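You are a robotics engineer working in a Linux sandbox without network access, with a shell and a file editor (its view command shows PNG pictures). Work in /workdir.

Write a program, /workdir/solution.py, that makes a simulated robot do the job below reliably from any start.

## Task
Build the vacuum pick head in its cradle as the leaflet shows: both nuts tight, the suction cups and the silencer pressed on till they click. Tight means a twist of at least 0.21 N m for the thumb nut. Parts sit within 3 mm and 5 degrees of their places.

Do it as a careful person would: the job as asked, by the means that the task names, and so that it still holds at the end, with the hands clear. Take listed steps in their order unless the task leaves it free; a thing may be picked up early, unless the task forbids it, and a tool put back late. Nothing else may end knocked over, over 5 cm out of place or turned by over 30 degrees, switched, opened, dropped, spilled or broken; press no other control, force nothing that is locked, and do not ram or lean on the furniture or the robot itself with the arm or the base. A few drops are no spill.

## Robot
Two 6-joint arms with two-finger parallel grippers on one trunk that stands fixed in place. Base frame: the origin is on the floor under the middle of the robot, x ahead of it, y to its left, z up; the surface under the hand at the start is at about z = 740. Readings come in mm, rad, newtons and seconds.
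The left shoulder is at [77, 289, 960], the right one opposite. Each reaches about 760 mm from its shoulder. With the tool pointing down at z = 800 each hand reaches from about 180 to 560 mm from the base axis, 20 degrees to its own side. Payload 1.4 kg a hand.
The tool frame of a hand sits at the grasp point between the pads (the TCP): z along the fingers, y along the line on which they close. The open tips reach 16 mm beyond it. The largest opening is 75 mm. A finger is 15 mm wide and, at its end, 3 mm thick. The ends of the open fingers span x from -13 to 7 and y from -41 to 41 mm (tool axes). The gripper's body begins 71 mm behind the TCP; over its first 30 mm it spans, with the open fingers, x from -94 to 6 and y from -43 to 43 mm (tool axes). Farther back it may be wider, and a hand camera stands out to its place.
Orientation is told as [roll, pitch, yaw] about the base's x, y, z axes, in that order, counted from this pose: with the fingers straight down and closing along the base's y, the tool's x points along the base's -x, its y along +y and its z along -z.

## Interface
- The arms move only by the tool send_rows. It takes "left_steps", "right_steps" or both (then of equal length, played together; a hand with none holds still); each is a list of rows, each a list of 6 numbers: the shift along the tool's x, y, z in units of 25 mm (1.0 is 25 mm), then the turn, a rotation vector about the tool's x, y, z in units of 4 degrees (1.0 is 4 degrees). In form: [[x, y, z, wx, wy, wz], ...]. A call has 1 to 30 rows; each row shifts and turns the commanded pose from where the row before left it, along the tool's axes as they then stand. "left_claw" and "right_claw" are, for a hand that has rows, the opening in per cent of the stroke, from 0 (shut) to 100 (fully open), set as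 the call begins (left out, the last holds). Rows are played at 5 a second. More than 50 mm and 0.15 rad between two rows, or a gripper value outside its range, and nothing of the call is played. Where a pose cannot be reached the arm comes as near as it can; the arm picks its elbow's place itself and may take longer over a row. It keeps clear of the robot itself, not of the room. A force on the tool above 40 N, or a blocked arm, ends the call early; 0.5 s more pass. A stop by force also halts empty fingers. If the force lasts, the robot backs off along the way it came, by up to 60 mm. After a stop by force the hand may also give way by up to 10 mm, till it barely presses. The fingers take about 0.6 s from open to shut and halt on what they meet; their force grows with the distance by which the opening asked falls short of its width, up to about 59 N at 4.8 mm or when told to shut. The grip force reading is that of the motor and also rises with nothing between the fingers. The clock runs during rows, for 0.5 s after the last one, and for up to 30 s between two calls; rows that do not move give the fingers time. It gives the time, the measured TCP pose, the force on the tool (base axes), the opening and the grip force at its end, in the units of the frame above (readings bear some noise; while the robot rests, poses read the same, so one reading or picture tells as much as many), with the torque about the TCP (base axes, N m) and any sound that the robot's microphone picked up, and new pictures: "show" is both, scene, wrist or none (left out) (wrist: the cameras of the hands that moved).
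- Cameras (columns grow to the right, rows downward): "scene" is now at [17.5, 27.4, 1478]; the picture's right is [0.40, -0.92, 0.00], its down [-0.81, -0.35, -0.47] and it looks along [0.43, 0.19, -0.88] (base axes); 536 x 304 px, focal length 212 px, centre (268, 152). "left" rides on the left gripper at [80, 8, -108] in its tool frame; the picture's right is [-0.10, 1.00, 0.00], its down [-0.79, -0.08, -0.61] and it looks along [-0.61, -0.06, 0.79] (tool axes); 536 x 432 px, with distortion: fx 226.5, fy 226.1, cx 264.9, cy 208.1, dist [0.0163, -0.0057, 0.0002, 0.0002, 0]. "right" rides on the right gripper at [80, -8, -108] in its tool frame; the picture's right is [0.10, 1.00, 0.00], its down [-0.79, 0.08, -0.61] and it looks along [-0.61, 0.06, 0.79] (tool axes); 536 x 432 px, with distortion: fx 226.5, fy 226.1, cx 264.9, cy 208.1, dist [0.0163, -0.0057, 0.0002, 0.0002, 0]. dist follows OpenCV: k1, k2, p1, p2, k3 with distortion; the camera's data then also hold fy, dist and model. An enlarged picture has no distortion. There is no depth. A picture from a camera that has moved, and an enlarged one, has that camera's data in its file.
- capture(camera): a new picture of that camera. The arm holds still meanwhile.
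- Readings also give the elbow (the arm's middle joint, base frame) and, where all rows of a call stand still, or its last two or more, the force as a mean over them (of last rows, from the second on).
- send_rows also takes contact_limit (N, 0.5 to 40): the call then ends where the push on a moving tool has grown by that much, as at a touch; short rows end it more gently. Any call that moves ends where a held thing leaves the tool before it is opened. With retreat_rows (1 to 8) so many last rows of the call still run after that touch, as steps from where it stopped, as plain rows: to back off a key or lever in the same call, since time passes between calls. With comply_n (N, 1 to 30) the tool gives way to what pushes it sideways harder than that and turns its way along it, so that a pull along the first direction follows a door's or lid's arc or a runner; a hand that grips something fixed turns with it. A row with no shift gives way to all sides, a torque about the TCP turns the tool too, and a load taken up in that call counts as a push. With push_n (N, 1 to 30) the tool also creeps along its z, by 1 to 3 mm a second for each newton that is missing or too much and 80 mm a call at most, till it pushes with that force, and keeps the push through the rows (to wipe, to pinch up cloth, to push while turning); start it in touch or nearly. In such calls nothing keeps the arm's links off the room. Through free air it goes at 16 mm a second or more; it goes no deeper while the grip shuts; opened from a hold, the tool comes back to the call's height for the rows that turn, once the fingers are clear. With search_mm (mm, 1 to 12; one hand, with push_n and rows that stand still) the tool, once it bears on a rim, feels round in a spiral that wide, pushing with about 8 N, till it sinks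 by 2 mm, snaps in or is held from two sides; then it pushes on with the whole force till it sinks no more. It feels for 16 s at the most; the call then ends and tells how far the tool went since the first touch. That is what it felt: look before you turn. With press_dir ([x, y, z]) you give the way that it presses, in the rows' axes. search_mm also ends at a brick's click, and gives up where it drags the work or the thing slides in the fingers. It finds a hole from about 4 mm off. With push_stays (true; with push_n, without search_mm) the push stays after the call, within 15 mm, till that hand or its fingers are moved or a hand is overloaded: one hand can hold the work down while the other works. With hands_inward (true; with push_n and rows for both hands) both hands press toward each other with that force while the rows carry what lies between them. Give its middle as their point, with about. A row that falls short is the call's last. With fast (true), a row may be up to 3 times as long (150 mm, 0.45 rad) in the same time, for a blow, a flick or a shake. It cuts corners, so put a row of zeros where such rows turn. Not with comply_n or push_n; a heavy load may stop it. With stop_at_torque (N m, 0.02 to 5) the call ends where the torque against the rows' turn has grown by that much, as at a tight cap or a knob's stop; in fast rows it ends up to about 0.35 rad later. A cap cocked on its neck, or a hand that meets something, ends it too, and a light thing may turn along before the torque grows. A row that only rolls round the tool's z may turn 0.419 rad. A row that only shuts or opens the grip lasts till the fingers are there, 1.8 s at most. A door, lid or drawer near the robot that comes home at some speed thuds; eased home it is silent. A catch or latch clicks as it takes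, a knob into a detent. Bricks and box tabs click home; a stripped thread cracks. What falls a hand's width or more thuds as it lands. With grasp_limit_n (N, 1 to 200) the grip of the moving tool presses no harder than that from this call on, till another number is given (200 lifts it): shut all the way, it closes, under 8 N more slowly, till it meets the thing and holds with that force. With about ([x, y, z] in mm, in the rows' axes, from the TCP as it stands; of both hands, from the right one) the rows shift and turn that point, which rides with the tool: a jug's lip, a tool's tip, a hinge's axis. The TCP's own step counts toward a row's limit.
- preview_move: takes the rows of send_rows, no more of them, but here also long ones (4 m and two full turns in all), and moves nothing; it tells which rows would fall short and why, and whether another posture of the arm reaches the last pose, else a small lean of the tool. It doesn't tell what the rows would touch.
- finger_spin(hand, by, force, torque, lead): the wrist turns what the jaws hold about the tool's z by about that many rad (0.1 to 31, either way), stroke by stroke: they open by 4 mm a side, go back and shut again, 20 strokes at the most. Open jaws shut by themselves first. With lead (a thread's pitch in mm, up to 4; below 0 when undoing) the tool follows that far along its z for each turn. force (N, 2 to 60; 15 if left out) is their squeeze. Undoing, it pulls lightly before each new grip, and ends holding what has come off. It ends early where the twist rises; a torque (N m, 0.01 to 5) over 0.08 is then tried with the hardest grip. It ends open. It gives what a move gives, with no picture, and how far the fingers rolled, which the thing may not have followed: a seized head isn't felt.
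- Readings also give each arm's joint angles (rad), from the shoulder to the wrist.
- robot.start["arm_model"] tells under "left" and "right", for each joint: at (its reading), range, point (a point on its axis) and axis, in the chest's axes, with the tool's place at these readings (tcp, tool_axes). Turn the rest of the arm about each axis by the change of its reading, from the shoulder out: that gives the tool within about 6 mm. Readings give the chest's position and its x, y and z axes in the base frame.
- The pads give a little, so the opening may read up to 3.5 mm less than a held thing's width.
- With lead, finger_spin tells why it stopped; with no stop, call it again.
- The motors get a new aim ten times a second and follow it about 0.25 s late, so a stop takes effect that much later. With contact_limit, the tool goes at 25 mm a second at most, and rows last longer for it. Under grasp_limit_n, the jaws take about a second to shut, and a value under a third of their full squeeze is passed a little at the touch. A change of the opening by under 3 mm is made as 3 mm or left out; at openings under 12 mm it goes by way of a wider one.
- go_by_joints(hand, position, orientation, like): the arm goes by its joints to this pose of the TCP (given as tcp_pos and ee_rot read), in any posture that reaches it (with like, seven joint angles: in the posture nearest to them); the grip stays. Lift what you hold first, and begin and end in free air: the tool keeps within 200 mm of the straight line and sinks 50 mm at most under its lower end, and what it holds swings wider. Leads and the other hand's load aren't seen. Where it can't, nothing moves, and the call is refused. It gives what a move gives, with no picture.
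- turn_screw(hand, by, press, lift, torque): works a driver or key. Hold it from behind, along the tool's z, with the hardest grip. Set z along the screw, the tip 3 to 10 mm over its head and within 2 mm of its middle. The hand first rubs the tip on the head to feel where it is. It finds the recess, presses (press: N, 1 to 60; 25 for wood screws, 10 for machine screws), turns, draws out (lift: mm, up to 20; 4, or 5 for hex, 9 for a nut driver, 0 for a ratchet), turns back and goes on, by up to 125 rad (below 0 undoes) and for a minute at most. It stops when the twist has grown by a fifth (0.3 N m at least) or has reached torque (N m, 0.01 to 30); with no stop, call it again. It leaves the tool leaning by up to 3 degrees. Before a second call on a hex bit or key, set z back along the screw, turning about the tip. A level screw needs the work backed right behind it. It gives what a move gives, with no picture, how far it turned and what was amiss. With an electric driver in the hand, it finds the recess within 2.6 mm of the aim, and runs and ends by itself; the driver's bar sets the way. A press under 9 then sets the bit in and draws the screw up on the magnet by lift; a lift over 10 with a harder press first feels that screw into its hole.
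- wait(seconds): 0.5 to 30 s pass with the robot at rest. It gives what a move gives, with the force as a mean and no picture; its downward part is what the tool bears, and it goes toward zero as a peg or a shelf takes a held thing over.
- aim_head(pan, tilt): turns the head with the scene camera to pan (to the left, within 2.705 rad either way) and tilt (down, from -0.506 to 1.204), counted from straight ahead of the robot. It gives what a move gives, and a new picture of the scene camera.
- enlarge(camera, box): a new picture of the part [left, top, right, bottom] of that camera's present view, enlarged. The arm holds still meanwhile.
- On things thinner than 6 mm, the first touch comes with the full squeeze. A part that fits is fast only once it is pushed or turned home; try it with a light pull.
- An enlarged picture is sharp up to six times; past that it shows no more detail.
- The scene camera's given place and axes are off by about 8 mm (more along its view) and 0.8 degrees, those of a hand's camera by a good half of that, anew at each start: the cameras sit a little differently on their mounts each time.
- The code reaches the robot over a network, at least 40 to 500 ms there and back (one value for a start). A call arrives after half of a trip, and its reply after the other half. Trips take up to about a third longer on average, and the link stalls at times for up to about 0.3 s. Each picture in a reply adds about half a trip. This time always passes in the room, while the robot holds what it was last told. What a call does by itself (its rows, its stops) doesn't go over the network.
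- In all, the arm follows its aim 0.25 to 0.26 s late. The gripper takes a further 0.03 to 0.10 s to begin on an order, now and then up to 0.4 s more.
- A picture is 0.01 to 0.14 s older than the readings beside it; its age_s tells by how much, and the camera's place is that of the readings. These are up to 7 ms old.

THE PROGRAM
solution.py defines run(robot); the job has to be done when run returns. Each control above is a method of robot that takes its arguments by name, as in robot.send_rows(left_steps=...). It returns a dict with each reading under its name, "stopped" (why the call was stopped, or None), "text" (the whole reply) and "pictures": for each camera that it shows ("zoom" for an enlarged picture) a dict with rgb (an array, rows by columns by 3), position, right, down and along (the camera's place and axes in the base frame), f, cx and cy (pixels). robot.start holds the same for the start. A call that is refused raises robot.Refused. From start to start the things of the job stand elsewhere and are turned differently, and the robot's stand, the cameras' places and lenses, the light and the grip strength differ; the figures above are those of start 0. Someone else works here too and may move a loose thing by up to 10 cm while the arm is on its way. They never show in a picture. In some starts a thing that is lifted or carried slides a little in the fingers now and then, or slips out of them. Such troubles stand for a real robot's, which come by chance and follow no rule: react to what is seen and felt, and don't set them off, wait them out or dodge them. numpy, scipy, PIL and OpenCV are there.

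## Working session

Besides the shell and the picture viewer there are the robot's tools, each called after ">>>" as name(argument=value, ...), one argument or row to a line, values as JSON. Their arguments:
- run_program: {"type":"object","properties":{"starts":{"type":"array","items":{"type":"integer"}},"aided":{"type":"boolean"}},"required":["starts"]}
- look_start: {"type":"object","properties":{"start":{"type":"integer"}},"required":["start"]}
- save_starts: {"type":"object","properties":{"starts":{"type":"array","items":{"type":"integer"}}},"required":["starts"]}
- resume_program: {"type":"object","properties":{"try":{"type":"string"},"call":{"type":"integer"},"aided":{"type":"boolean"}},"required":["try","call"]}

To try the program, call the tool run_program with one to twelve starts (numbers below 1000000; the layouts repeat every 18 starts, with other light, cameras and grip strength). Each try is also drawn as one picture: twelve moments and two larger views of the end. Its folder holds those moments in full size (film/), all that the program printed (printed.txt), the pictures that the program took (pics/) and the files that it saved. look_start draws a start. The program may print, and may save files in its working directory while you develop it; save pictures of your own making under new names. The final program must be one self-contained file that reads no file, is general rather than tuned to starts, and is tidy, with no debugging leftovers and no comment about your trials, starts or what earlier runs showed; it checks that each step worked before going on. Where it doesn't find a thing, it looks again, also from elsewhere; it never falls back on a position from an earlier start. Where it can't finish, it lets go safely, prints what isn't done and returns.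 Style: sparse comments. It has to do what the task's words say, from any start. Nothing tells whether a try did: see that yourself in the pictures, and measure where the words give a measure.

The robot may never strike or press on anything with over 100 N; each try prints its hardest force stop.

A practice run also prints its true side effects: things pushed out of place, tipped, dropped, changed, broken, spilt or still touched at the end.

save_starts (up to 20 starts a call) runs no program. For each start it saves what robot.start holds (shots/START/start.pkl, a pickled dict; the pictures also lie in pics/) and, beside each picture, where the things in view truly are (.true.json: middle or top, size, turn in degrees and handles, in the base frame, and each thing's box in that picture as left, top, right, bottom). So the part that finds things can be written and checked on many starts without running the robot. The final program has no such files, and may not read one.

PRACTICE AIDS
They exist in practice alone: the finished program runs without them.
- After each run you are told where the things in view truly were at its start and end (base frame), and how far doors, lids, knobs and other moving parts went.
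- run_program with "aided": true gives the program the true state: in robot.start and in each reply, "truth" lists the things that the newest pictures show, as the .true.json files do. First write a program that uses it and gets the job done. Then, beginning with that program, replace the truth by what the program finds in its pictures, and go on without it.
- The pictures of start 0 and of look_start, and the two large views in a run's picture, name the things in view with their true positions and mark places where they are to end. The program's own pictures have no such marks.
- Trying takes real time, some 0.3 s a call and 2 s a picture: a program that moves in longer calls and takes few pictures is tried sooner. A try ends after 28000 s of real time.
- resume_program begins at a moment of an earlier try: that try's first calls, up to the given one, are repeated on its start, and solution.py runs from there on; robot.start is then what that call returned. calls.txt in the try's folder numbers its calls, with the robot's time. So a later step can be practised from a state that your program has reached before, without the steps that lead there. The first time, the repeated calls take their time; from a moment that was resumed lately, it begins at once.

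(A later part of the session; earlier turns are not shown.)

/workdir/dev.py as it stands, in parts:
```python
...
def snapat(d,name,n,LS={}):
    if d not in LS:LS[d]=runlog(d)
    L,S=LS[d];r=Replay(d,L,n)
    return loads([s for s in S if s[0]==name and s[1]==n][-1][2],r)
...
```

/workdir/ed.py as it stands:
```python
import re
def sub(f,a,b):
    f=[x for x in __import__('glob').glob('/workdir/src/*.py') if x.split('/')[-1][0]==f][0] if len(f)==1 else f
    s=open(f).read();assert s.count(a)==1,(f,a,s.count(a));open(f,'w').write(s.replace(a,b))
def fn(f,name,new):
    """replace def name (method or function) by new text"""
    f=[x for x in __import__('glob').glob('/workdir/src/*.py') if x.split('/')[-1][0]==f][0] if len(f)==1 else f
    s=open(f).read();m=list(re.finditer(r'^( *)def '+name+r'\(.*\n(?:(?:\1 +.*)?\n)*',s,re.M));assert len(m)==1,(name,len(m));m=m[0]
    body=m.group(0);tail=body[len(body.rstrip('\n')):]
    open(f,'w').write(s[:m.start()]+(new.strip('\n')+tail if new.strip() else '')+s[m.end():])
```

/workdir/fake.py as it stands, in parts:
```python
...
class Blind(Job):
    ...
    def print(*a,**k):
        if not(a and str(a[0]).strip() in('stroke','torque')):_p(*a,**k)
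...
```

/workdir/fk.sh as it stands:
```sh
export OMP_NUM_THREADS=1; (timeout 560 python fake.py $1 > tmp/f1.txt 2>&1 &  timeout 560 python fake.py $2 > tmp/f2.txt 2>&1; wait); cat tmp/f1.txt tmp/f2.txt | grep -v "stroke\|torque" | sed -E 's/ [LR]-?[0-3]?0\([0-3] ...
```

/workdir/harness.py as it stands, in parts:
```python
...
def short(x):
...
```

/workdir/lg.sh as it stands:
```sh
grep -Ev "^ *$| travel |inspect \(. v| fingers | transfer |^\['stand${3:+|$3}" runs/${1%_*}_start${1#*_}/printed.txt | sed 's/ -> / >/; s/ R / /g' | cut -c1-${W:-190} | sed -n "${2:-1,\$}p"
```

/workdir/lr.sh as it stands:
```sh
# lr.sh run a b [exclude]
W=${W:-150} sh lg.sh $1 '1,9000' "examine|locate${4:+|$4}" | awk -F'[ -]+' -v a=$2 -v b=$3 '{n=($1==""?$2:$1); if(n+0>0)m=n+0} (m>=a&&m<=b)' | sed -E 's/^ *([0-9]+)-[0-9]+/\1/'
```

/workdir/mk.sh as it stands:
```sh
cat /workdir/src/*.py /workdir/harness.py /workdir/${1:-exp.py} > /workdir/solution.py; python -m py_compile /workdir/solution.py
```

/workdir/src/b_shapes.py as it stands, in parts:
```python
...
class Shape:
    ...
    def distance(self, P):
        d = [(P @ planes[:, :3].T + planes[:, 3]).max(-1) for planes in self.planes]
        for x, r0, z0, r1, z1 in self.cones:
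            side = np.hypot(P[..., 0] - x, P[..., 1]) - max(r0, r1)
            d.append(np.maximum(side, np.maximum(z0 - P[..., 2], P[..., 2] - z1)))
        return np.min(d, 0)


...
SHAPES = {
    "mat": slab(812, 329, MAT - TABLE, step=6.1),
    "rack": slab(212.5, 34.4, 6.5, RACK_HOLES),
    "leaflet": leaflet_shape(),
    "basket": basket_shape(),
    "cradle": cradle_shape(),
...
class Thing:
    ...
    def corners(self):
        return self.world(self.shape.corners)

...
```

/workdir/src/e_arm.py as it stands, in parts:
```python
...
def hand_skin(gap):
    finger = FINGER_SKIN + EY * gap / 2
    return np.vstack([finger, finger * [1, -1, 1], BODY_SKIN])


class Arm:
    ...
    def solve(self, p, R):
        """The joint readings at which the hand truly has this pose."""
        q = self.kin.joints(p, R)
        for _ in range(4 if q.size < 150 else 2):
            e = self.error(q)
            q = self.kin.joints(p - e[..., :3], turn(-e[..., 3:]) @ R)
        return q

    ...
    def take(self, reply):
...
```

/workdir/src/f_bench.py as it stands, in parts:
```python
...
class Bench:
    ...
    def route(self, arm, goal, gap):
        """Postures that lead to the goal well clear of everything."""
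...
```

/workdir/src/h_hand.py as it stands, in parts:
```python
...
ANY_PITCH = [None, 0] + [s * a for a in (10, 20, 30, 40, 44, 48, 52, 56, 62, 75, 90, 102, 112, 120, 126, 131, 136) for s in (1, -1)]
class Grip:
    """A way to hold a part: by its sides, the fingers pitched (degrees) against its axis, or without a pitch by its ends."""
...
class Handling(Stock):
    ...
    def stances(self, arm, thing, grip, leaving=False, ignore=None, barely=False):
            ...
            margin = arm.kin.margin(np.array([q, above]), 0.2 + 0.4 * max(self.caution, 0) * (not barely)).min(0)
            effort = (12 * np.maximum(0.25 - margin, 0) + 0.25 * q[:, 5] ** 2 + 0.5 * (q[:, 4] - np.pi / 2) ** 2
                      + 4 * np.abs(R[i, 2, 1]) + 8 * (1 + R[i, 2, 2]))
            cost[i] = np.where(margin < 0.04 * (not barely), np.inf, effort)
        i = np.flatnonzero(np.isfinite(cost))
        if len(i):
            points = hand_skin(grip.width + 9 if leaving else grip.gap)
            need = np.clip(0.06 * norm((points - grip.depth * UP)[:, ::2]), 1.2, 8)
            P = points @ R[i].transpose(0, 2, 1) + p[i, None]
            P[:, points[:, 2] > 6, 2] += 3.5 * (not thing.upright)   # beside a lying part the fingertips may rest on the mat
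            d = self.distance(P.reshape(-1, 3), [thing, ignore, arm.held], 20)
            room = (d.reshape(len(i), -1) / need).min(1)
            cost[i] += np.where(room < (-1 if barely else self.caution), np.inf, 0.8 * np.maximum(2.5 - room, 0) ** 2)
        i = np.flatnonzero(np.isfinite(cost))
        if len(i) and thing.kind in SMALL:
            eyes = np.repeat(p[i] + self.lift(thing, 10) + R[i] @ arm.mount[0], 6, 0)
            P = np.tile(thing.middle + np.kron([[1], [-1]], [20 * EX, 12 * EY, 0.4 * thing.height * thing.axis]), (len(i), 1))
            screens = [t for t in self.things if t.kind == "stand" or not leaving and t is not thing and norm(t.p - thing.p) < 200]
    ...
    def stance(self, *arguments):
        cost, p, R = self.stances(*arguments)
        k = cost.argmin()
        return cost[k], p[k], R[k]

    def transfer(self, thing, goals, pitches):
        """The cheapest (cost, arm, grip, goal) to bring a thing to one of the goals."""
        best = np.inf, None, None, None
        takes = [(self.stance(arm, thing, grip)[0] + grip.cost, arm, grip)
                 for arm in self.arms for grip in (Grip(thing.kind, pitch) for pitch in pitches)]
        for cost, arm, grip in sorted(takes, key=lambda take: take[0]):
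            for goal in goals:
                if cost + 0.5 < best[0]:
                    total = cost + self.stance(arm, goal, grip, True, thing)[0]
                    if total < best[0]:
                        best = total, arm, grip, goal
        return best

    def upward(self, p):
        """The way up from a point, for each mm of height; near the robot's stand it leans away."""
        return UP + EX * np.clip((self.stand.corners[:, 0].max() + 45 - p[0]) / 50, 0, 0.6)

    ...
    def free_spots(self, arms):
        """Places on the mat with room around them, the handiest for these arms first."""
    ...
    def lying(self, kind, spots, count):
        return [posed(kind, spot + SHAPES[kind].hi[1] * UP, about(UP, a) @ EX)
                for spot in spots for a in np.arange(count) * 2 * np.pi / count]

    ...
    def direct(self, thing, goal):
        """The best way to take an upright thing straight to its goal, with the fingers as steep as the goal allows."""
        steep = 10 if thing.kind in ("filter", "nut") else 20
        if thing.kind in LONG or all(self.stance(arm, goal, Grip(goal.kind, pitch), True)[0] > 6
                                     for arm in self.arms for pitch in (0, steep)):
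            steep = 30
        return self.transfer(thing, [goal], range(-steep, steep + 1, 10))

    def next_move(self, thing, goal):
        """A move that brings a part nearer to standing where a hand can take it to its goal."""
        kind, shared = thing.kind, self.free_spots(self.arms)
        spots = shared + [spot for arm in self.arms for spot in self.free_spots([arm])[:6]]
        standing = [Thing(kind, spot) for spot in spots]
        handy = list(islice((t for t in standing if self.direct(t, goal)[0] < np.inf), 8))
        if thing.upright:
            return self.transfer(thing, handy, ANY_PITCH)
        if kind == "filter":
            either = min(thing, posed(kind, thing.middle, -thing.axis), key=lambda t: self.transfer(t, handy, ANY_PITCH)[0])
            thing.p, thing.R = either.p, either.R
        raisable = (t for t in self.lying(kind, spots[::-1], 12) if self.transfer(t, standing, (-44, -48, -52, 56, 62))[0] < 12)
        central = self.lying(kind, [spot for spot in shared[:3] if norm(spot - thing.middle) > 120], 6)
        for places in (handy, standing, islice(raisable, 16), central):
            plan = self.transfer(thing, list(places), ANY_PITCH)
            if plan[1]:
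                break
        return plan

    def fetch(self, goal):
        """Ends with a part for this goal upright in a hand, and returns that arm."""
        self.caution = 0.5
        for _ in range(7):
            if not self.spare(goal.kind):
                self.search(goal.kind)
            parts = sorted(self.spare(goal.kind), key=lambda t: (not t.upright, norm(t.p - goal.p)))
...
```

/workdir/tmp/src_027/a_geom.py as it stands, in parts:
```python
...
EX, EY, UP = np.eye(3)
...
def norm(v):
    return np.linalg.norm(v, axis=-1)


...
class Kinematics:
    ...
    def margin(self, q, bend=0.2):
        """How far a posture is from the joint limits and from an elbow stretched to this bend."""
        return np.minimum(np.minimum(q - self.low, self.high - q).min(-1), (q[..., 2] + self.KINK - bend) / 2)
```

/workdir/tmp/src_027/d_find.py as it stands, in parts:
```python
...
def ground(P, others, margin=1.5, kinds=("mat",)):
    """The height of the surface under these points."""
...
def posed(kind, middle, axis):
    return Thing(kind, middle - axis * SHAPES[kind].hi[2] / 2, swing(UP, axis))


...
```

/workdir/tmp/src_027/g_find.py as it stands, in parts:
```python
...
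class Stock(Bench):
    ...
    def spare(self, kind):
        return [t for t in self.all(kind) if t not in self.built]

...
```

```bash
cd /workdir && export OMP_NUM_THREADS=1 && python - <<'EOF'
from ed import *
sub('h','''            P = points @ R[i].transpose(0, 2, 1) + p[i, None]
''','''            sunk = max((ground(thing.corners, self.things, -8) - thing.corners[:, 2]).max(), 0)   # an error of the map
            P = points @ R[i].transpose(0, 2, 1) + p[i, None] + sunk * UP
''')
fn('h','transfer','''
    def takes(self, thing, pitches):
        """The ways (cost, arm, grip) to take a thing, the cheapest first."""
        takes = [(self.stance(arm, thing, grip)[0] + grip.cost, arm, grip)
                 for arm in self.arms for grip in (Grip(thing.kind, pitch) for pitch in pitches)]
        return sorted((take for take in takes if take[0] < np.inf), key=lambda take: take[0])

    def transfer(self, thing, goals, takes):
        """The cheapest (cost, arm, grip, goal) to bring a thing to one of the goals."""
        best, goals = (np.inf, None, None, None), takes and list(goals)
        for cost, arm, grip in takes:
            for goal in goals:
                if cost + 0.5 < best[0]:
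                    total = cost + self.stance(arm, goal, grip, True, thing)[0]
                    if total < best[0]:
                        best = total, arm, grip, goal
        return best
''')
sub('h','return self.transfer(thing, [goal], range(-steep, steep + 1, 10))','return self.transfer(thing, [goal], self.takes(thing, range(-steep, steep + 1, 10)))')
fn('h','next_move','''
    def next_move(self, thing, goal):
        """A move that brings a part nearer to standing where a hand can take it to its goal."""
        kind, shared, takes = thing.kind, self.free_spots(self.arms), self.takes(thing, ANY_PITCH)
        spots = shared + [spot for arm in self.arms for spot in self.free_spots([arm])[:6]]
        standing = [Thing(kind, spot) for spot in spots]
        handy = islice((t for t in standing if self.direct(t, goal)[0] < np.inf), 8)
        if thing.upright:
            return self.transfer(thing, handy, takes)
        if kind == "filter":   # either end may point up
            twin, handy = posed(kind, thing.middle, -thing.axis), list(handy)
            pose, cost = (thing.p, thing.R), self.transfer(thing, handy, takes)[0]
            thing.p, thing.R = twin.p, twin.R
            if self.transfer(thing, handy, self.takes(thing, ANY_PITCH))[0] >= cost:
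                thing.p, thing.R = pose
            takes = self.takes(thing, ANY_PITCH)
        raisable = (t for t in self.lying(kind, spots[::-1], 12)
                    if self.transfer(t, standing, self.takes(t, (-44, -48, -52, 56, 62)))[0] < 12)
        central = self.lying(kind, [spot for spot in shared[:3] if norm(spot - thing.middle) > 120], 6)
        for places in (handy, standing, islice(raisable, 16), central):
            plan = self.transfer(thing, places, takes)
            if plan[1]:
                break
        return plan
''')
EOF
cat > t82.py <<'EOF'
from dev import *
for d,n,kind in (('runs/027_start97',316,'cartridge'),('runs/027_start105',635,'nut'),('runs/027_start104',487,'nut')):
  j,a,k=snapat(d,'fetch',n);th=j.spare(kind)[0];print(short(th))
  for c in (0.5,0.1,-0.8):
    j.caution=c;t=time.process_time()
    pl=j.direct(th,a[0]) if th.upright else (np.inf,None);print(c,short(pl),end=' ')
    if not pl[1]:pl=j.next_move(th,a[0]);print(short(pl),end=' ')
    print(round(time.process_time()-t))
    if pl[1]:
        _,p,R=j.stance(pl[1],th,pl[2]);arm=pl[1];pts=hand_skin(pl[2].gap);print(p,R[:,0],R[:,2])
        for h in (0,10,20,30,45):
            q=arm.solve(p+h*j.upward(th.middle),R);p1,R1=arm.kin.pose(q)
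            print('   ',h,SHAPES['stand'].distance(pts@R1.T+p1).min().round(1),arm.kin.margin(q).round(2),end='')
        print(len(j.route(arm,q,pl[2].gap)))
        break
EOF
python t82.py
```

```text
cartridge[528.9,-138.5,745.2]/89.7
0.5 (inf ) (5.31 R g112 cartridge[386.2,-104.4,754.8]/90.0) 35
[ 535.224 -134.523  755.942] [-0.925 -0.135 -0.356] [ 0.381 -0.314 -0.869]
    0 215.1 0.36    10 215.0 0.36    20 214.8 0.36    30 214.7 0.35    45 214.5 0.344
nut[169.8,-262.5,743.0]
0.5 (inf   ) (14.84 R g-20 nut[338.0,-120.0,746.0]) 3
[ 173.566 -262.463  764.293] [-0.94  -0.     0.342] [-0.342 -0.    -0.94 ]
    0 4.2 0.55    10 5.9 0.58    20 8.1 0.61    30 11.0 0.64    45 20.1 0.694
nut[180.0,-247.5,747.1]
0.5 (16.64 R g-10 nut[419.6,59.5,816.0]) 0
[ 181.829 -247.916  768.97 ] [-0.965  0.196  0.174] [-0.17   0.035 -0.985]
    0 1.8 0.35    10 7.8 0.38    20 13.8 0.42    30 18.1 0.45    45 23.1 0.514
```

```bash
cd /workdir && export OMP_NUM_THREADS=1 && sed -i "s/^for d,n,kind in .*/for d,n,kind in (('runs\/027_start104',487,'nut'),):/; s/j.spare(kind)\[0\]/j.spare(kind)[-1]/" t82.py && python t82.py; sh lr.sh 027_100 795 815 | cut -c1-150 | head -24;  sh lr.sh 027_95 885 900 | cut -c1-150 | head -24
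```

```text
nut[177.3,-109.0,746.1]
0.5 (11.74 L g-10 nut[419.6,59.5,816.0]) 0
[ 179.222 -109.078  767.971] [-0.984  0.034  0.174] [-0.174  0.006 -0.985]
    0 -1.3 0.43    10 3.1 0.42    20 7.9 0.4    30 13.3 0.39    45 22.6 0.364
795 look (R cup[450.4,-136.5,745.9]) >True 0.93 
796 reach  > [0.5,0.3,2.0] 
798 reach  > [0.1,0.3,1.0] 
801 inspect  > 0.99 grip [-7.0,-0.1,25.9] [19.4,0.4] 
802 bring  >!out of the right arm's reach  
out of the right arm's reach
806 inspect  > 1.00 grip [-7.0,-0.2,26.0] [19.5,0.5] 
807 reach  > [0.7,0.2,0.4] 
813 look (R cup[352.0,-94.0,745.8]) >True 0.96 
804 put_down (R cup[350.0,-96.0,746.0]) >  
804 put_back (R) >  
802 recover (cup[377.8,182.8,837.0]) >  4s
888 look (L nut[372.7,21.4,748.4]) >True 0.99 
889 reach  > [0.2,1.6,0.3] 
890 reach  > [0.7,0.9,-0.0] 
the nut slipped out of the fingers
896 stayed (L nut[371.6,22.7,779.9] nut[601.1,225.6,816.0]) >False  
896 search (nut [371.6,22.7,779.9]) >  5s
894 recover (nut[601.1,225.6,816.0]) >  5s
```

```bash
cd /workdir && sh fk.sh "7 14 1" "15 16 17"
```

```text
7  | bar | man | fil | ste L75(5) >[338,120]ly(0) L62(4) >[338,-60](7) | car R112(6)* >[366,-108]ly(0) L-52(6)* >[266,24](6)* | pla | nut sw7 sw13 | sil L-20(4) | cup sim 972 cpu 65
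14  | bar | man | fil | ste | car | pla | nut new sw13 new sw13 | sil | cup sim 899 cpu 10
1  | bar | man | fil > > | ste R40(2) > > R44(3) > | car | pla | nut sw13 > sw9 | sil | cup > > sim 1165 cpu 32
15  | bar | man | fil | ste R90(2) >[326,-285]ly(0) R-90(0) >[230,108]ly(0) R-44(5) > L-48(6) >[434,60](4) | car | pla | nut sw13 new sw13 | sil | cup sim 1033 cpu 81
16  | bar | man | fil | ste | car > | pla | nut sw13 sw13 | sil | cup sim 919 cpu 14
17  | bar | man | fil | ste R48(4) > R-90(1) >[398,-201]ly(0) L-48(4) >[242,180](3) | car | pla | nut sw13 sw13 | sil | cup sim 1007 cpu 55
```

```bash
cd /workdir && sh mk.sh && rm -rf tmp/src_030 && cp -r src tmp/src_030 && df -h /workdir | tail -1
```

```text
/dev/vda        252G  6.6G   75G   9% /
```

>>> run_program(
  starts=[109,110,111,115,116,117,122,123,124,125,140,141],
  aided=true,
)

```text
start 109: the program ran to its end; ended at 1512 s after 969 calls; force stops 0; side effects: none; picture: runs/030_start109/film.png
truly, at the start (base frame, mm): build cradle middle [434.0, 72.0, 764.0], turned 15.0 degrees; carrier bar middle [450.0, 305.0, 782.0], turned 0.0 degrees; vacuum manifold middle [423.0, 385.0, 758.0], turned -178.0 degrees; clamp plate middle [450.0, 455.0, 759.0], turned 0.0 degrees; bronze filter middle [360.0, -199.0, 751.0], turned 73.0 degrees; cup stem middle [685.0, -152.0, 764.0], turned -174.0 degrees; bronze filter middle [322.0, -215.0, 751.0], turned 163.0 degrees; cup stem middle [604.0, -98.0, 770.0], turned -120.0 degrees; bronze filter middle [342.0, -282.0, 751.0], turned -73.0 degrees; cup stem middle [597.0, -59.0, 770.0], turned 46.0 degrees; bronze filter middle [390.0, -146.0, 751.0], turned 33.0 degrees; cup stem middle [313.0, -250.0, 770.0], turned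 -61.0 degrees; venturi cartridge middle [531.0, -270.0, 769.0], turned 125.0 degrees; suction cup middle [321.0, -77.0, 758.0], turned 147.0 degrees; suction cup middle [440.0, -149.0, 758.0], turned 117.0 degrees; suction cup middle [471.0, -64.0, 758.0], turned -1.0 degrees
truly, at the end (base frame, mm): build cradle middle [434.0, 72.0, 764.0], turned 15.0 degrees; carrier bar middle [434.0, 72.0, 798.0], turned 15.0 degrees; vacuum manifold middle [434.0, 72.0, 796.0], turned -165.0 degrees; clamp plate middle [434.0, 72.0, 812.0], turned 15.0 degrees; cup stem middle [507.0, 91.0, 821.0], turned -169.0 degrees; cup stem middle [471.0, 81.0, 821.0], turned -112.0 degrees; cup stem middle [397.0, 62.0, 821.0], turned 71.0 degrees; venturi cartridge middle [434.0, 72.0, 810.0], turned 161.0 degrees; suction cup middle [361.0, 52.0, 849.0], turned 160.0 degrees; suction cup middle [471.0, 81.0, 849.0], turned -139.0 degrees; suction cup middle [397.0, 62.0, 849.0], turned 12.0 degrees; suction cup middle [507.0, 91.0, 849.0], turned -144.0 degrees; silencer middle [434.0, 72.0, 838.0], turned -86.0 degrees; thumb nut middle [320.0, 42.0, 824.0], turned -154.0 degrees; thumb nut middle [548.0, 102.0, 824.0], turned -175.0 degrees

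start 110: the program ran to its end; ended at 1511 s after 957 calls; force stops 0; side effects: none; picture: runs/030_start110/film.png
truly, at the start (base frame, mm): build cradle middle [420.0, 250.0, 764.0], turned -90.0 degrees; carrier bar middle [400.0, 455.0, 782.0], turned 0.0 degrees; vacuum manifold middle [400.0, 530.0, 758.0], turned 0.0 degrees; clamp plate middle [400.0, 605.0, 759.0], turned 0.0 degrees; bronze filter middle [306.0, -20.0, 751.0], turned 164.0 degrees; cup stem middle [505.0, 292.0, 770.0], turned -135.0 degrees; bronze filter middle [334.0, -82.0, 751.0], turned 85.0 degrees; cup stem middle [494.0, 200.0, 770.0], turned -90.0 degrees; bronze filter middle [400.0, -72.0, 751.0], turned 57.0 degrees; cup stem middle [482.0, -50.0, 770.0], turned 7.0 degrees; bronze filter middle [295.0, 67.0, 751.0], turned -105.0 degrees; cup stem middle [337.0, 127.0, 770.0], turned 53.0 degrees; venturi cartridge middle [575.0, -83.0, 763.0], turned -127.0 degrees; suction cup middle [467.0, 22.0, 758.0], turned -1.0 degrees; suction cup middle [385.0, -111.0, 758.0], turned 135.0 degrees; suction cup middle [282.0, -147.0, 758.0], turned 115.0 degrees
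truly, at the end (base frame, mm): build cradle middle [420.0, 250.0, 764.0], turned -90.0 degrees; carrier bar middle [420.0, 251.0, 798.0], turned -90.0 degrees; vacuum manifold middle [419.0, 251.0, 796.0], turned -90.0 degrees; clamp plate middle [419.0, 250.0, 812.0], turned -90.0 degrees; cup stem middle [419.0, 213.0, 821.0], turned -153.0 degrees; cup stem middle [419.0, 175.0, 821.0], turned -89.0 degrees; cup stem middle [420.0, 327.0, 821.0], turned -56.0 degrees; cup stem middle [419.0, 289.0, 821.0], turned 113.0 degrees; venturi cartridge middle [419.0, 251.0, 810.0], turned -56.0 degrees; suction cup middle [419.0, 175.0, 849.0], turned 5.0 degrees; suction cup middle [419.0, 289.0, 849.0], turned -173.0 degrees; suction cup middle [420.0, 327.0, 849.0], turned -179.0 degrees; suction cup middle [419.0, 213.0, 849.0], turned 52.0 degrees; silencer middle [419.0, 251.0, 838.0], turned 95.0 degrees; thumb nut middle [420.0, 133.0, 824.0], turned -101.0 degrees; thumb nut middle [420.0, 369.0, 824.0], turned 167.0 degrees

start 111: the program ran to its end; ended at 1513 s after 834 calls; force stops 0; side effects: none; picture: runs/030_start111/film.png
truly, at the start (base frame, mm): build cradle middle [470.0, 100.0, 764.0], turned -90.0 degrees; carrier bar middle [402.0, 305.0, 782.0], turned -176.0 degrees; vacuum manifold middle [450.0, 380.0, 758.0], turned 0.0 degrees; clamp plate middle [450.0, 455.0, 759.0], turned 0.0 degrees; cup stem middle [653.0, -221.0, 764.0], turned -18.0 degrees; bronze filter middle [419.0, -237.0, 751.0], turned -58.0 degrees; cup stem middle [579.0, 98.0, 770.0], turned 62.0 degrees; bronze filter middle [344.0, -249.0, 751.0], turned -10.0 degrees; cup stem middle [548.0, -40.0, 770.0], turned 178.0 degrees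; bronze filter middle [463.0, -144.0, 751.0], turned 7.0 degrees; cup stem middle [597.0, -250.0, 770.0], turned 170.0 degrees; venturi cartridge middle [600.0, -287.0, 769.0], turned 140.0 degrees; suction cup middle [339.0, -167.0, 758.0], turned -159.0 degrees; suction cup middle [369.0, -104.0, 758.0], turned -93.0 degrees; suction cup middle [330.0, -105.0, 758.0], turned -90.0 degrees; suction cup middle [322.0, -284.0, 758.0], turned 7.0 degrees
truly, at the end (base frame, mm): build cradle middle [470.0, 100.0, 764.0], turned -90.0 degrees; carrier bar middle [470.0, 100.0, 798.0], turned 90.0 degrees; vacuum manifold middle [469.0, 100.0, 796.0], turned -90.0 degrees; clamp plate middle [470.0, 100.0, 812.0], turned -90.0 degrees; cup stem middle [469.0, 24.0, 821.0], turned 21.0 degrees; cup stem middle [470.0, 176.0, 821.0], turned -140.0 degrees; cup stem middle [470.0, 137.0, 821.0], turned -103.0 degrees; cup stem middle [470.0, 61.0, 821.0], turned -33.0 degrees; venturi cartridge middle [470.0, 100.0, 810.0], turned -164.0 degrees; suction cup middle [470.0, 61.0, 849.0], turned -130.0 degrees; suction cup middle [470.0, 176.0, 849.0], turned -64.0 degrees; suction cup middle [470.0, 137.0, 849.0], turned -51.0 degrees; suction cup middle [469.0, 24.0, 849.0], turned 7.0 degrees; silencer middle [470.0, 100.0, 838.0], turned -82.0 degrees; thumb nut middle [470.0, 218.0, 824.0], turned 165.0 degrees; thumb nut middle [470.0, -18.0, 824.0], turned 37.0 degrees

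start 115: the program ran to its end; ended at 1911 s after 1062 calls; force stops 0; side effects: none; picture: runs/030_start115/film.png
truly, at the start (base frame, mm): build cradle middle [325.0, 232.0, 764.0], turned 174.0 degrees; carrier bar middle [350.0, 455.0, 782.0], turned 0.0 degrees; vacuum manifold middle [350.0, 530.0, 758.0], turned 0.0 degrees; clamp plate middle [350.0, 605.0, 759.0], turned 0.0 degrees; bronze filter middle [241.0, -105.0, 751.0], turned -103.0 degrees; cup stem middle [452.0, 345.0, 770.0], turned -63.0 degrees; bronze filter middle [375.0, 53.0, 751.0], turned -46.0 degrees; bronze filter middle [289.0, 0.0, 751.0], turned -3.0 degrees; cup stem middle [541.0, 234.0, 761.0], turned -107.0 degrees; bronze filter middle [351.0, -47.0, 751.0], turned 85.0 degrees; cup stem middle [432.0, -102.0, 770.0], turned 40.0 degrees; venturi cartridge middle [546.0, -146.0, 749.0], turned 90.0 degrees; suction cup middle [228.0, 71.0, 758.0], turned 63.0 degrees; suction cup middle [223.0, -149.0, 758.0], turned -65.0 degrees; suction cup middle [291.0, -68.0, 758.0], turned -17.0 degrees; suction cup middle [322.0, -114.0, 758.0], turned 36.0 degrees
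truly, at the end (base frame, mm): build cradle middle [325.0, 232.0, 764.0], turned 174.0 degrees; carrier bar middle [325.0, 232.0, 798.0], turned -6.0 degrees; vacuum manifold middle [324.0, 232.0, 796.0], turned -6.0 degrees; clamp plate middle [325.0, 233.0, 812.0], turned -6.0 degrees; cup stem middle [249.0, 240.0, 821.0], turned -84.0 degrees; cup stem middle [286.0, 237.0, 821.0], turned 168.0 degrees; cup stem middle [400.0, 225.0, 821.0], turned 161.0 degrees; cup stem middle [362.0, 229.0, 821.0], turned 71.0 degrees; venturi cartridge middle [324.0, 233.0, 810.0], turned 95.0 degrees; suction cup middle [249.0, 240.0, 849.0], turned 78.0 degrees; suction cup middle [400.0, 225.0, 849.0], turned -129.0 degrees; suction cup middle [286.0, 237.0, 849.0], turned 8.0 degrees; suction cup middle [362.0, 229.0, 849.0], turned 62.0 degrees; silencer middle [324.0, 233.0, 838.0], turned -101.0 degrees; thumb nut middle [207.0, 244.0, 824.0], turned 128.0 degrees; thumb nut middle [442.0, 221.0, 824.0], turned 127.0 degrees

start 116: the program ran to its end; ended at 1481 s after 803 calls; force stops 0; side effects: none; picture: runs/030_start116/film.png
truly, at the start (base frame, mm): build cradle middle [420.0, 150.0, 764.0], turned -90.0 degrees; carrier bar middle [400.0, 355.0, 782.0], turned 0.0 degrees; vacuum manifold middle [400.0, 430.0, 758.0], turned 0.0 degrees; clamp plate middle [400.0, 505.0, 759.0], turned 0.0 degrees; bronze filter middle [322.0, -73.0, 751.0], turned -30.0 degrees; cup stem middle [594.0, 129.0, 758.0], turned 125.0 degrees; bronze filter middle [431.0, -143.0, 751.0], turned 112.0 degrees; cup stem middle [493.0, -11.0, 770.0], turned -92.0 degrees; bronze filter middle [404.0, -240.0, 751.0], turned -107.0 degrees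; cup stem middle [475.0, -149.0, 770.0], turned 117.0 degrees; bronze filter middle [282.0, -174.0, 751.0], turned 9.0 degrees; cup stem middle [481.0, -182.0, 770.0], turned -61.0 degrees; venturi cartridge middle [577.0, -182.0, 763.0], turned -4.0 degrees; suction cup middle [382.0, -94.0, 758.0], turned -162.0 degrees; suction cup middle [317.0, -202.0, 758.0], turned -3.0 degrees; suction cup middle [435.0, -58.0, 758.0], turned -88.0 degrees
truly, at the end (base frame, mm): build cradle middle [420.0, 150.0, 764.0], turned -90.0 degrees; carrier bar middle [420.0, 151.0, 798.0], turned -90.0 degrees; vacuum manifold middle [419.0, 151.0, 796.0], turned -90.0 degrees; clamp plate middle [419.0, 151.0, 812.0], turned -90.0 degrees; cup stem middle [420.0, 75.0, 821.0], turned -12.0 degrees; cup stem middle [419.0, 227.0, 821.0], turned -70.0 degrees; cup stem middle [419.0, 189.0, 821.0], turned -164.0 degrees; cup stem middle [419.0, 113.0, 821.0], turned 0.0 degrees; venturi cartridge middle [419.0, 152.0, 810.0], turned 66.0 degrees; suction cup middle [419.0, 189.0, 849.0], turned -130.0 degrees; suction cup middle [419.0, 113.0, 849.0], turned 29.0 degrees; suction cup middle [419.0, 227.0, 849.0], turned -55.0 degrees; suction cup middle [420.0, 75.0, 849.0], turned 46.0 degrees; silencer middle [419.0, 152.0, 838.0], turned 91.0 degrees; thumb nut middle [420.0, 269.0, 824.0], turned 69.0 degrees; thumb nut middle [419.0, 33.0, 824.0], turned 112.0 degrees

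start 117: the program ran to its end; ended at 989 s after 690 calls; force stops 0; side effects: none; picture: runs/030_start117/film.png
truly, at the start (base frame, mm): build cradle middle [370.0, 250.0, 764.0], turned -90.0 degrees; carrier bar middle [350.0, 455.0, 782.0], turned 0.0 degrees; vacuum manifold middle [350.0, 530.0, 758.0], turned 0.0 degrees; clamp plate middle [350.0, 605.0, 759.0], turned 0.0 degrees; bronze filter middle [255.0, 49.0, 751.0], turned 84.0 degrees; cup stem middle [501.0, -4.0, 770.0], turned -135.0 degrees; bronze filter middle [251.0, -114.0, 751.0], turned 116.0 degrees; cup stem middle [481.0, 220.0, 770.0], turned 173.0 degrees; bronze filter middle [332.0, -22.0, 751.0], turned -33.0 degrees; cup stem middle [438.0, 272.0, 770.0], turned -113.0 degrees; bronze filter middle [302.0, 61.0, 751.0], turned 116.0 degrees; cup stem middle [290.0, 129.0, 770.0], turned -128.0 degrees; venturi cartridge middle [429.0, -120.0, 769.0], turned -58.0 degrees; suction cup middle [417.0, -40.0, 758.0], turned 70.0 degrees; suction cup middle [262.0, 86.0, 758.0], turned -94.0 degrees; suction cup middle [240.0, -69.0, 758.0], turned -46.0 degrees
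truly, at the end (base frame, mm): build cradle middle [370.0, 250.0, 764.0], turned -90.0 degrees; carrier bar middle [369.0, 251.0, 798.0], turned -90.0 degrees; vacuum manifold middle [369.0, 251.0, 796.0], turned -90.0 degrees; clamp plate middle [369.0, 251.0, 812.0], turned -90.0 degrees; cup stem middle [369.0, 175.0, 821.0], turned -121.0 degrees; cup stem middle [369.0, 289.0, 821.0], turned -173.0 degrees; cup stem middle [369.0, 327.0, 821.0], turned -110.0 degrees; cup stem middle [369.0, 214.0, 821.0], turned -82.0 degrees; venturi cartridge middle [369.0, 251.0, 810.0], turned -114.0 degrees; suction cup middle [369.0, 214.0, 849.0], turned 84.0 degrees; suction cup middle [369.0, 327.0, 849.0], turned -20.0 degrees; suction cup middle [369.0, 175.0, 849.0], turned 19.0 degrees; suction cup middle [369.0, 289.0, 849.0], turned 161.0 degrees; silencer middle [369.0, 251.0, 838.0], turned -118.0 degrees; thumb nut middle [370.0, 369.0, 824.0], turned -19.0 degrees; thumb nut middle [369.0, 133.0, 824.0], turned 17.0 degrees

start 122: the program ran to its end; ended at 1234 s after 761 calls; force stops 0; side effects: none; picture: runs/030_start122/film.png
truly, at the start (base frame, mm): build cradle middle [320.0, 118.0, 764.0], turned -33.0 degrees; carrier bar middle [351.0, 350.0, 782.0], turned 8.0 degrees; vacuum manifold middle [300.0, 430.0, 758.0], turned 0.0 degrees; clamp plate middle [300.0, 505.0, 759.0], turned 0.0 degrees; bronze filter middle [245.0, -166.0, 751.0], turned 95.0 degrees; cup stem middle [380.0, -130.0, 770.0], turned -170.0 degrees; bronze filter middle [304.0, -103.0, 751.0], turned -122.0 degrees; cup stem middle [377.0, -53.0, 770.0], turned 131.0 degrees; bronze filter middle [200.0, -180.0, 751.0], turned -14.0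 degrees; cup stem middle [496.0, -157.0, 764.0], turned -23.0 degrees; bronze filter middle [224.0, -27.0, 751.0], turned -135.0 degrees; cup stem middle [462.0, -178.0, 770.0], turned 44.0 degrees; venturi cartridge middle [385.0, -234.0, 769.0], turned -113.0 degrees; suction cup middle [295.0, -57.0, 758.0], turned -45.0 degrees; suction cup middle [260.0, -93.0, 758.0], turned 90.0 degrees; suction cup middle [289.0, -252.0, 758.0], turned -67.0 degrees
truly, at the end (base frame, mm): build cradle middle [320.0, 118.0, 764.0], turned -33.0 degrees; carrier bar middle [320.0, 118.0, 798.0], turned -33.0 degrees; vacuum manifold middle [319.0, 118.0, 796.0], turned -33.0 degrees; clamp plate middle [319.0, 118.0, 812.0], turned -33.0 degrees; cup stem middle [287.0, 139.0, 821.0], turned -138.0 degrees; cup stem middle [351.0, 98.0, 821.0], turned 5.0 degrees; cup stem middle [383.0, 77.0, 821.0], turned 84.0 degrees; suction cup middle [255.0, 160.0, 849.0], turned -29.0 degrees; suction cup middle [287.0, 139.0, 849.0], turned 155.0 degrees; suction cup middle [383.0, 77.0, 849.0], turned 48.0 degrees; suction cup middle [351.0, 97.0, 849.0], turned 146.0 degrees; silencer middle [319.0, 118.0, 838.0], turned -78.0 degrees; thumb nut middle [221.0, 182.0, 824.0], turned 98.0 degrees; thumb nut middle [419.0, 54.0, 824.0], turned 46.0 degrees; box leaflet middle [784.0, -315.0, 1493.0], turned -90.0 degrees; head leaflet middle [591.0, 221.0, 873.0], turned -91.0 degrees

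start 123: the program ran to its end; ended at 1323 s after 830 calls; force stops 0; side effects: none; picture: runs/030_start123/film.png
truly, at the start (base frame, mm): build cradle middle [320.0, 100.0, 764.0], turned -90.0 degrees; carrier bar middle [300.0, 305.0, 782.0], turned 0.0 degrees; vacuum manifold middle [300.0, 380.0, 758.0], turned 0.0 degrees; clamp plate middle [300.0, 455.0, 759.0], turned 0.0 degrees; bronze filter middle [218.0, -272.0, 751.0], turned -113.0 degrees; cup stem middle [486.0, -66.0, 759.0], turned 47.0 degrees; bronze filter middle [299.0, -151.0, 751.0], turned -175.0 degrees; cup stem middle [449.0, -17.0, 770.0], turned 154.0 degrees; bronze filter middle [330.0, -272.0, 751.0], turned -164.0 degrees; cup stem middle [416.0, 25.0, 770.0], turned -105.0 degrees; bronze filter middle [223.0, -67.0, 751.0], turned 93.0 degrees; cup stem middle [498.0, -223.0, 746.0], turned 129.0 degrees; venturi cartridge middle [415.0, -272.0, 769.0], turned 90.0 degrees; suction cup middle [196.0, -151.0, 758.0], turned 51.0 degrees; suction cup middle [315.0, -196.0, 758.0], turned 39.0 degrees; suction cup middle [272.0, -283.0, 758.0], turned 43.0 degrees
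truly, at the end (base frame, mm): build cradle middle [320.0, 100.0, 764.0], turned -90.0 degrees; carrier bar middle [319.0, 100.0, 798.0], turned -90.0 degrees; vacuum manifold middle [319.0, 100.0, 796.0], turned -90.0 degrees; clamp plate middle [319.0, 101.0, 812.0], turned -90.0 degrees; cup stem middle [319.0, 176.0, 821.0], turned -28.0 degrees; cup stem middle [319.0, 63.0, 821.0], turned 176.0 degrees; cup stem middle [319.0, 139.0, 821.0], turned -29.0 degrees; venturi cartridge middle [319.0, 101.0, 810.0], turned 146.0 degrees; suction cup middle [319.0, 24.0, 849.0], turned 159.0 degrees; suction cup middle [319.0, 139.0, 849.0], turned 66.0 degrees; suction cup middle [319.0, 176.0, 849.0], turned 50.0 degrees; suction cup middle [319.0, 63.0, 849.0], turned -148.0 degrees; silencer middle [319.0, 101.0, 838.0], turned -170.0 degrees; thumb nut middle [319.0, -18.0, 824.0], turned 99.0 degrees; thumb nut middle [320.0, 218.0, 824.0], turned 114.0 degrees; box leaflet middle [784.0, -365.0, 1493.0], turned -90.0 degrees

start 124: the program ran to its end; ended at 1212 s after 733 calls; force stops 0; side effects: none; picture: runs/030_start124/film.png
truly, at the start (base frame, mm): build cradle middle [255.0, 214.0, 764.0], turned -85.0 degrees; carrier bar middle [300.0, 405.0, 782.0], turned 0.0 degrees; vacuum manifold middle [300.0, 480.0, 758.0], turned 0.0 degrees; clamp plate middle [300.0, 555.0, 759.0], turned 0.0 degrees; bronze filter middle [298.0, -153.0, 751.0], turned 155.0 degrees; cup stem middle [446.0, -71.0, 770.0], turned -77.0 degrees; cup stem middle [436.0, 205.0, 770.0], turned -153.0 degrees; bronze filter middle [237.0, -186.0, 751.0], turned 6.0 degrees; cup stem middle [426.0, 110.0, 770.0], turned -21.0 degrees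; bronze filter middle [355.0, 20.0, 751.0], turned -20.0 degrees; cup stem middle [462.0, -143.0, 770.0], turned -38.0 degrees; venturi cartridge middle [441.0, -184.0, 769.0], turned 80.0 degrees; suction cup middle [264.0, -143.0, 758.0], turned 78.0 degrees; suction cup middle [299.0, -48.0, 758.0], turned 88.0 degrees; suction cup middle [286.0, -94.0, 758.0], turned -60.0 degrees; suction cup middle [364.0, -55.0, 758.0], turned 94.0 degrees
truly, at the end (base frame, mm): build cradle middle [255.0, 214.0, 764.0], turned -85.0 degrees; carrier bar middle [255.0, 215.0, 798.0], turned -85.0 degrees; vacuum manifold middle [255.0, 215.0, 796.0], turned -85.0 degrees; clamp plate middle [255.0, 215.0, 812.0], turned -85.0 degrees; cup stem middle [258.0, 177.0, 821.0], turned -43.0 degrees; cup stem middle [261.0, 139.0, 821.0], turned 6.0 degrees; venturi cartridge middle [255.0, 216.0, 810.0], turned 133.0 degrees; suction cup middle [261.0, 139.0, 849.0], turned 100.0 degrees; suction cup middle [249.0, 291.0, 849.0], turned -179.0 degrees; suction cup middle [258.0, 177.0, 849.0], turned -98.0 degrees; suction cup middle [252.0, 253.0, 849.0], turned -15.0 degrees; silencer middle [255.0, 216.0, 838.0], turned -165.0 degrees; thumb nut middle [245.0, 332.0, 824.0], turned -35.0 degrees; thumb nut middle [265.0, 97.0, 824.0], turned -115.0 degrees; box leaflet middle [784.0, -265.0, 1493.0], turned -90.0 degrees

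start 125: the program ran to its end; ended at 1347 s after 757 calls; force stops 0; side effects: none; picture: runs/030_start125/film.png
truly, at the start (base frame, mm): build cradle middle [370.0, 150.0, 764.0], turned -90.0 degrees; carrier bar middle [350.0, 355.0, 782.0], turned 0.0 degrees; vacuum manifold middle [350.0, 430.0, 758.0], turned 0.0 degrees; clamp plate middle [350.0, 505.0, 759.0], turned 0.0 degrees; bronze filter middle [413.0, -94.0, 751.0], turned 152.0 degrees; cup stem middle [605.0, -141.0, 764.0], turned -121.0 degrees; bronze filter middle [262.0, -38.0, 751.0], turned -166.0 degrees; cup stem middle [507.0, 189.0, 770.0], turned -18.0 degrees; bronze filter middle [226.0, -207.0, 751.0], turned -76.0 degrees; cup stem middle [450.0, 41.0, 770.0], turned 21.0 degrees; bronze filter middle [417.0, -186.0, 751.0], turned 94.0 degrees; cup stem middle [316.0, -284.0, 746.0], turned 179.0 degrees; venturi cartridge middle [192.0, -97.0, 769.0], turned -87.0 degrees; suction cup middle [352.0, -110.0, 758.0], turned -163.0 degrees; suction cup middle [248.0, -112.0, 758.0], turned 156.0 degrees; suction cup middle [263.0, -251.0, 758.0], turned -171.0 degrees
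truly, at the end (base frame, mm): build cradle middle [370.0, 150.0, 764.0], turned -90.0 degrees; carrier bar middle [370.0, 151.0, 798.0], turned -90.0 degrees; vacuum manifold middle [370.0, 151.0, 796.0], turned -90.0 degrees; clamp plate middle [369.0, 151.0, 812.0], turned -90.0 degrees; cup stem middle [370.0, 114.0, 821.0], turned -79.0 degrees; cup stem middle [370.0, 227.0, 821.0], turned -27.0 degrees; cup stem middle [370.0, 190.0, 821.0], turned 32.0 degrees; cup stem middle [369.0, 76.0, 821.0], turned 97.0 degrees; venturi cartridge middle [370.0, 152.0, 810.0], turned -68.0 degrees; suction cup middle [370.0, 227.0, 849.0], turned -139.0 degrees; suction cup middle [370.0, 190.0, 849.0], turned -139.0 degrees; suction cup middle [369.0, 76.0, 849.0], turned 164.0 degrees; suction cup middle [370.0, 114.0, 849.0], turned -86.0 degrees; silencer middle [370.0, 152.0, 838.0], turned 18.0 degrees; thumb nut middle [370.0, 269.0, 824.0], turned 153.0 degrees; thumb nut middle [369.0, 33.0, 824.0], turned -47.0 degrees

start 140: the program ran to its end; ended at 1580 s after 871 calls; force stops 0; side effects: none; picture: runs/030_start140/film.png
truly, at the start (base frame, mm): build cradle middle [320.0, 118.0, 764.0], turned -33.0 degrees; carrier bar middle [351.0, 350.0, 782.0], turned 8.0 degrees; vacuum manifold middle [300.0, 430.0, 758.0], turned 0.0 degrees; clamp plate middle [300.0, 505.0, 759.0], turned 0.0 degrees; bronze filter middle [245.0, -166.0, 751.0], turned 95.0 degrees; cup stem middle [380.0, -130.0, 770.0], turned -170.0 degrees; bronze filter middle [304.0, -103.0, 751.0], turned -122.0 degrees; cup stem middle [377.0, -53.0, 770.0], turned 131.0 degrees; bronze filter middle [200.0, -180.0, 751.0], turned -14.0 degrees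; cup stem middle [496.0, -157.0, 764.0], turned -23.0 degrees; bronze filter middle [224.0, -27.0, 751.0], turned -135.0 degrees; cup stem middle [462.0, -178.0, 770.0], turned 44.0 degrees; venturi cartridge middle [385.0, -234.0, 769.0], turned -113.0 degrees; suction cup middle [295.0, -57.0, 758.0], turned -45.0 degrees; suction cup middle [260.0, -93.0, 758.0], turned 90.0 degrees; suction cup middle [289.0, -252.0, 758.0], turned -67.0 degrees
truly, at the end (base frame, mm): build cradle middle [320.0, 118.0, 764.0], turned -33.0 degrees; carrier bar middle [319.0, 118.0, 798.0], turned -33.0 degrees; vacuum manifold middle [319.0, 119.0, 796.0], turned -33.0 degrees; clamp plate middle [320.0, 119.0, 812.0], turned -33.0 degrees; cup stem middle [287.0, 140.0, 821.0], turned -136.0 degrees; cup stem middle [255.0, 160.0, 821.0], turned 141.0 degrees; cup stem middle [351.0, 98.0, 821.0], turned 9.0 degrees; cup stem middle [383.0, 77.0, 821.0], turned 76.0 degrees; suction cup middle [255.0, 160.0, 849.0], turned -35.0 degrees; suction cup middle [287.0, 140.0, 849.0], turned 149.0 degrees; suction cup middle [383.0, 77.0, 849.0], turned 3.0 degrees; suction cup middle [351.0, 98.0, 849.0], turned 140.0 degrees; silencer middle [319.0, 119.0, 838.0], turned -23.0 degrees; thumb nut middle [419.0, 54.0, 824.0], turned -84.0 degrees; thumb nut middle [220.0, 183.0, 824.0], turned -155.0 degrees; box leaflet middle [784.0, -315.0, 1493.0], turned -90.0 degrees

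start 141: the program ran to its end; ended at 1551 s after 936 calls; force stops 0; side effects: none; picture: runs/030_start141/film.png
truly, at the start (base frame, mm): build cradle middle [320.0, 100.0, 764.0], turned -90.0 degrees; carrier bar middle [300.0, 305.0, 782.0], turned 0.0 degrees; vacuum manifold middle [300.0, 380.0, 758.0], turned 0.0 degrees; clamp plate middle [300.0, 455.0, 759.0], turned 0.0 degrees; bronze filter middle [218.0, -272.0, 751.0], turned -113.0 degrees; cup stem middle [486.0, -66.0, 759.0], turned 47.0 degrees; bronze filter middle [299.0, -151.0, 751.0], turned -175.0 degrees; cup stem middle [449.0, -17.0, 770.0], turned 154.0 degrees; bronze filter middle [330.0, -272.0, 751.0], turned -164.0 degrees; cup stem middle [416.0, 25.0, 770.0], turned -105.0 degrees; bronze filter middle [223.0, -67.0, 751.0], turned 93.0 degrees; cup stem middle [498.0, -223.0, 746.0], turned 129.0 degrees; venturi cartridge middle [415.0, -272.0, 769.0], turned 90.0 degrees; suction cup middle [196.0, -151.0, 758.0], turned 51.0 degrees; suction cup middle [315.0, -196.0, 758.0], turned 39.0 degrees; suction cup middle [272.0, -283.0, 758.0], turned 43.0 degrees
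truly, at the end (base frame, mm): build cradle middle [320.0, 100.0, 764.0], turned -90.0 degrees; carrier bar middle [320.0, 100.0, 798.0], turned -90.0 degrees; vacuum manifold middle [319.0, 101.0, 796.0], turned -90.0 degrees; clamp plate middle [319.0, 101.0, 812.0], turned -90.0 degrees; cup stem middle [320.0, 177.0, 821.0], turned -8.0 degrees; cup stem middle [319.0, 139.0, 821.0], turned -155.0 degrees; suction cup middle [319.0, 25.0, 849.0], turned 148.0 degrees; suction cup middle [319.0, 139.0, 849.0], turned 50.0 degrees; suction cup middle [320.0, 177.0, 849.0], turned 103.0 degrees; suction cup middle [319.0, 63.0, 849.0], turned 117.0 degrees; silencer middle [319.0, 101.0, 838.0], turned -166.0 degrees; thumb nut middle [319.0, -18.0, 824.0], turned 68.0 degrees; thumb nut middle [320.0, 218.0, 824.0], turned 111.0 degrees; box leaflet middle [784.0, -365.0, 1493.0], turned -90.0 degrees
```

```bash
cd /workdir && cat rep.sh; sh rep.sh 030 | cut -c1-260
```

```text
for d in runs/$1_start*; do echo "== ${d#*start} $(grep '^real' $d/printed.txt)"; awk '/^ *[0-9]+-[0-9]+/{split($1,a,"-");n=a[2]} /^[a-zS]/&&!/^real/{printf "%s:%s; ",n,$0} /Error|Traceback/{print}' $d/printed.txt | sed 's/the //g' | cut -c1-900; echo; done
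== 109 real 3521 cpu 219

== 110 real 3661 cpu 399
103:filter is not where it was; 304:stem is not where it was; 333:stem was missed; 337:left arm was stopped: stopped in row 19 (left hand): arm was blocked; commanded pose is now measured one; 

== 111 real 3469 cpu 246

== 115 real 4221 cpu 492
307:stem is not where it was; 628:left arm was stopped: it would meet robot; 631:left arm was stopped: it would meet robot; 688:left arm was stopped: it would meet robot; 691:left arm was stopped: it would meet robot; 918:silencer did not click; 

== 116 real 3340 cpu 321

== 117 real 2328 cpu 160
60:manifold was missed; 

== 122 real 3157 cpu 198

== 123 real 3251 cpu 306

== 124 real 2996 cpu 204

== 125 real 3130 cpu 213

== 140 real 3640 cpu 279
369:nut is not where it was; 392:nut is not where it was; 541:nut is not where it was; 565:nut is not where it was; 732:silencer is not where it was; 

== 141 real 3595 cpu 311
281:stem did not stay as it was put down; 391:stem slipped out of fingers; 
```

```bash
cd /workdir && sh lr.sh 030_110 296 375 | cut -c1-170 | head -70; echo; sh lr.sh 030_115 612 700 "stroke" | cut -c1-150 | head -70
```

```text
298 check  >0.48  
298 seated  >True  
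299 next_move (stem[506.0,-60.6,747.2] stem[429.4,328.9,796.5]) >(0.97 g20 stem[290.0,60.0,746.0])  3s
304 look (R stem[506.0,-60.6,747.2]) >False 0.73 
299 pick (R stem[506.0,-60.6,747.2] g20) >!the stem is not where it was  2s
299 fetch  >!the stem is not where it was  5s
the stem is not where it was
307 stayed (R stem[506.0,-60.6,747.2] stem[429.4,328.9,796.5]) >False  
317 scan  >(stem[383.7,-146.3,746.0] stem[249.5,-153.6,750.1]/76.1 stem[418.7,103.9,755.0]/97.0)  
307 search (stem [506.0,-60.6,747.2]) >  27s
305 recover (stem[429.4,328.9,796.5]) >  27s
322 look (L stem[494.6,-48.7,747.0]) >True 0.97 
323 reach  > [-0.4,-0.1,-2.4] 
329 reach  > [-0.8,-0.5,0.2] 
320 pick (L stem[494.6,-48.7,747.0] g-20) >!the stem was missed  
320 fetch  >!the stem was missed  
the stem was missed
337 stayed (L stem[494.6,-48.7,747.0] stem[429.4,328.9,796.5]) >False  
337 search (stem [494.6,-48.7,747.0]) >!the left arm was stopped: stopped in row 19 (left hand): the arm was blocked; the commanded pose is now 
334 recover (stem[429.4,328.9,796.5]) >!the left arm was stopped: stopped in row 19 (left hand): the arm was blocked; the commanded pose is now t
the left arm was stopped: stopped in row 19 (left hand): the arm was blocked; the commanded pose is now the measured one
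338 recover (stem[429.4,328.9,796.5]) >  2s
360 scan  >(stem[436.4,-434.4,745.1]/57.0 stem[419.9,104.2,756.0]/99.4 stem[602.1,23.7,740.0])  15s
351 search (stem) >  40s
366 next_move (stem[496.3,-52.0,759.5]/89.6 stem[429.4,328.9,796.5]) >(1.55 g112 stem[278.0,143.5,753.0]/90.0)  39s
368 look (R stem[494.0,-51.6,758.6]/89.8) >True 0.95 
369 reach  > [0.2,0.7,2.0] 
370 reach  > [-0.5,-0.7,-0.1] 
374 inspect  > 0.98 grip [7.0,-0.0,9.2] [-52.9,0.7] 
366 pick (R stem[489.8,-54.5,784.8]/90.9 g112) >  
375 put_down (R stem[278.0,143.5,753.0]/90.0) >  
351 fetch  >L  109s
299 attempt (stem (76.00 0 50.50) 11.50) > t=711.0 147s

616 reach  > [-1.3,-0.1,-1.6] 
618 check  >5.31  
623 reach  > [-0.3,-0.7,-1.4] 
623 check  >4.92  
628 reach  >!the left arm was stopped: it would meet the robot [1.0,-1.1,-3.7] 
629 recover (nut[200.4,257.6,816.0]) >!the left arm was stopped: it would meet the robot  
the left arm was stopped: it would meet the robot
636 check  >4.21  
636 seated  >True  
635 stayed (L nut[200.4,257.6,820.2] nut[200.4,257.6,816.0]) >True  
632 recover (nut[200.4,257.6,816.0]) >L  
639 check  >3.22  
642 check  >4.27  
645 check  >4.58  
646 reach  > [-0.6,0.9,-0.4] 
648 check  >4.55  
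653 reach  > [-0.7,-0.7,1.2] 
653 check  >4.42  
658 reach  > [0.7,-0.1,-0.9] 
658 check  >4.01  
663 reach  > [-0.3,-0.5,-0.2] 
663 check  >3.79  
668 reach  > [-0.3,-0.3,0.8] 
668 check  >3.56  
673 reach  > [1.4,-0.5,-0.1] 
674 check  >3.18  
679 reach  > [-0.2,0.6,-1.4] 
679 check  >2.98  
684 reach  > [-0.5,-0.8,-0.7] 
684 check  >2.69  
637 tighten (L nut[200.4,257.6,818.7] nut[200.4,257.6,816.0]) >!the left arm was stopped: it would meet the robot  5s
the left arm was stopped: it would meet the robot
689 recover (nut[200.4,257.6,816.0]) >!the left arm was stopped: it would meet the robot  
the left arm was stopped: it would meet the robot
696 check  >1.57  
696 seated  >True  
695 stayed (L nut[200.4,257.6,817.6] nut[200.4,257.6,816.0]) >True  
692 recover (nut[200.4,257.6,816.0]) >L  
699 check  >2.40  
697 tighten (L nut[200.4,257.6,816.5] nut[200.4,257.6,816.0]) >  4s
```

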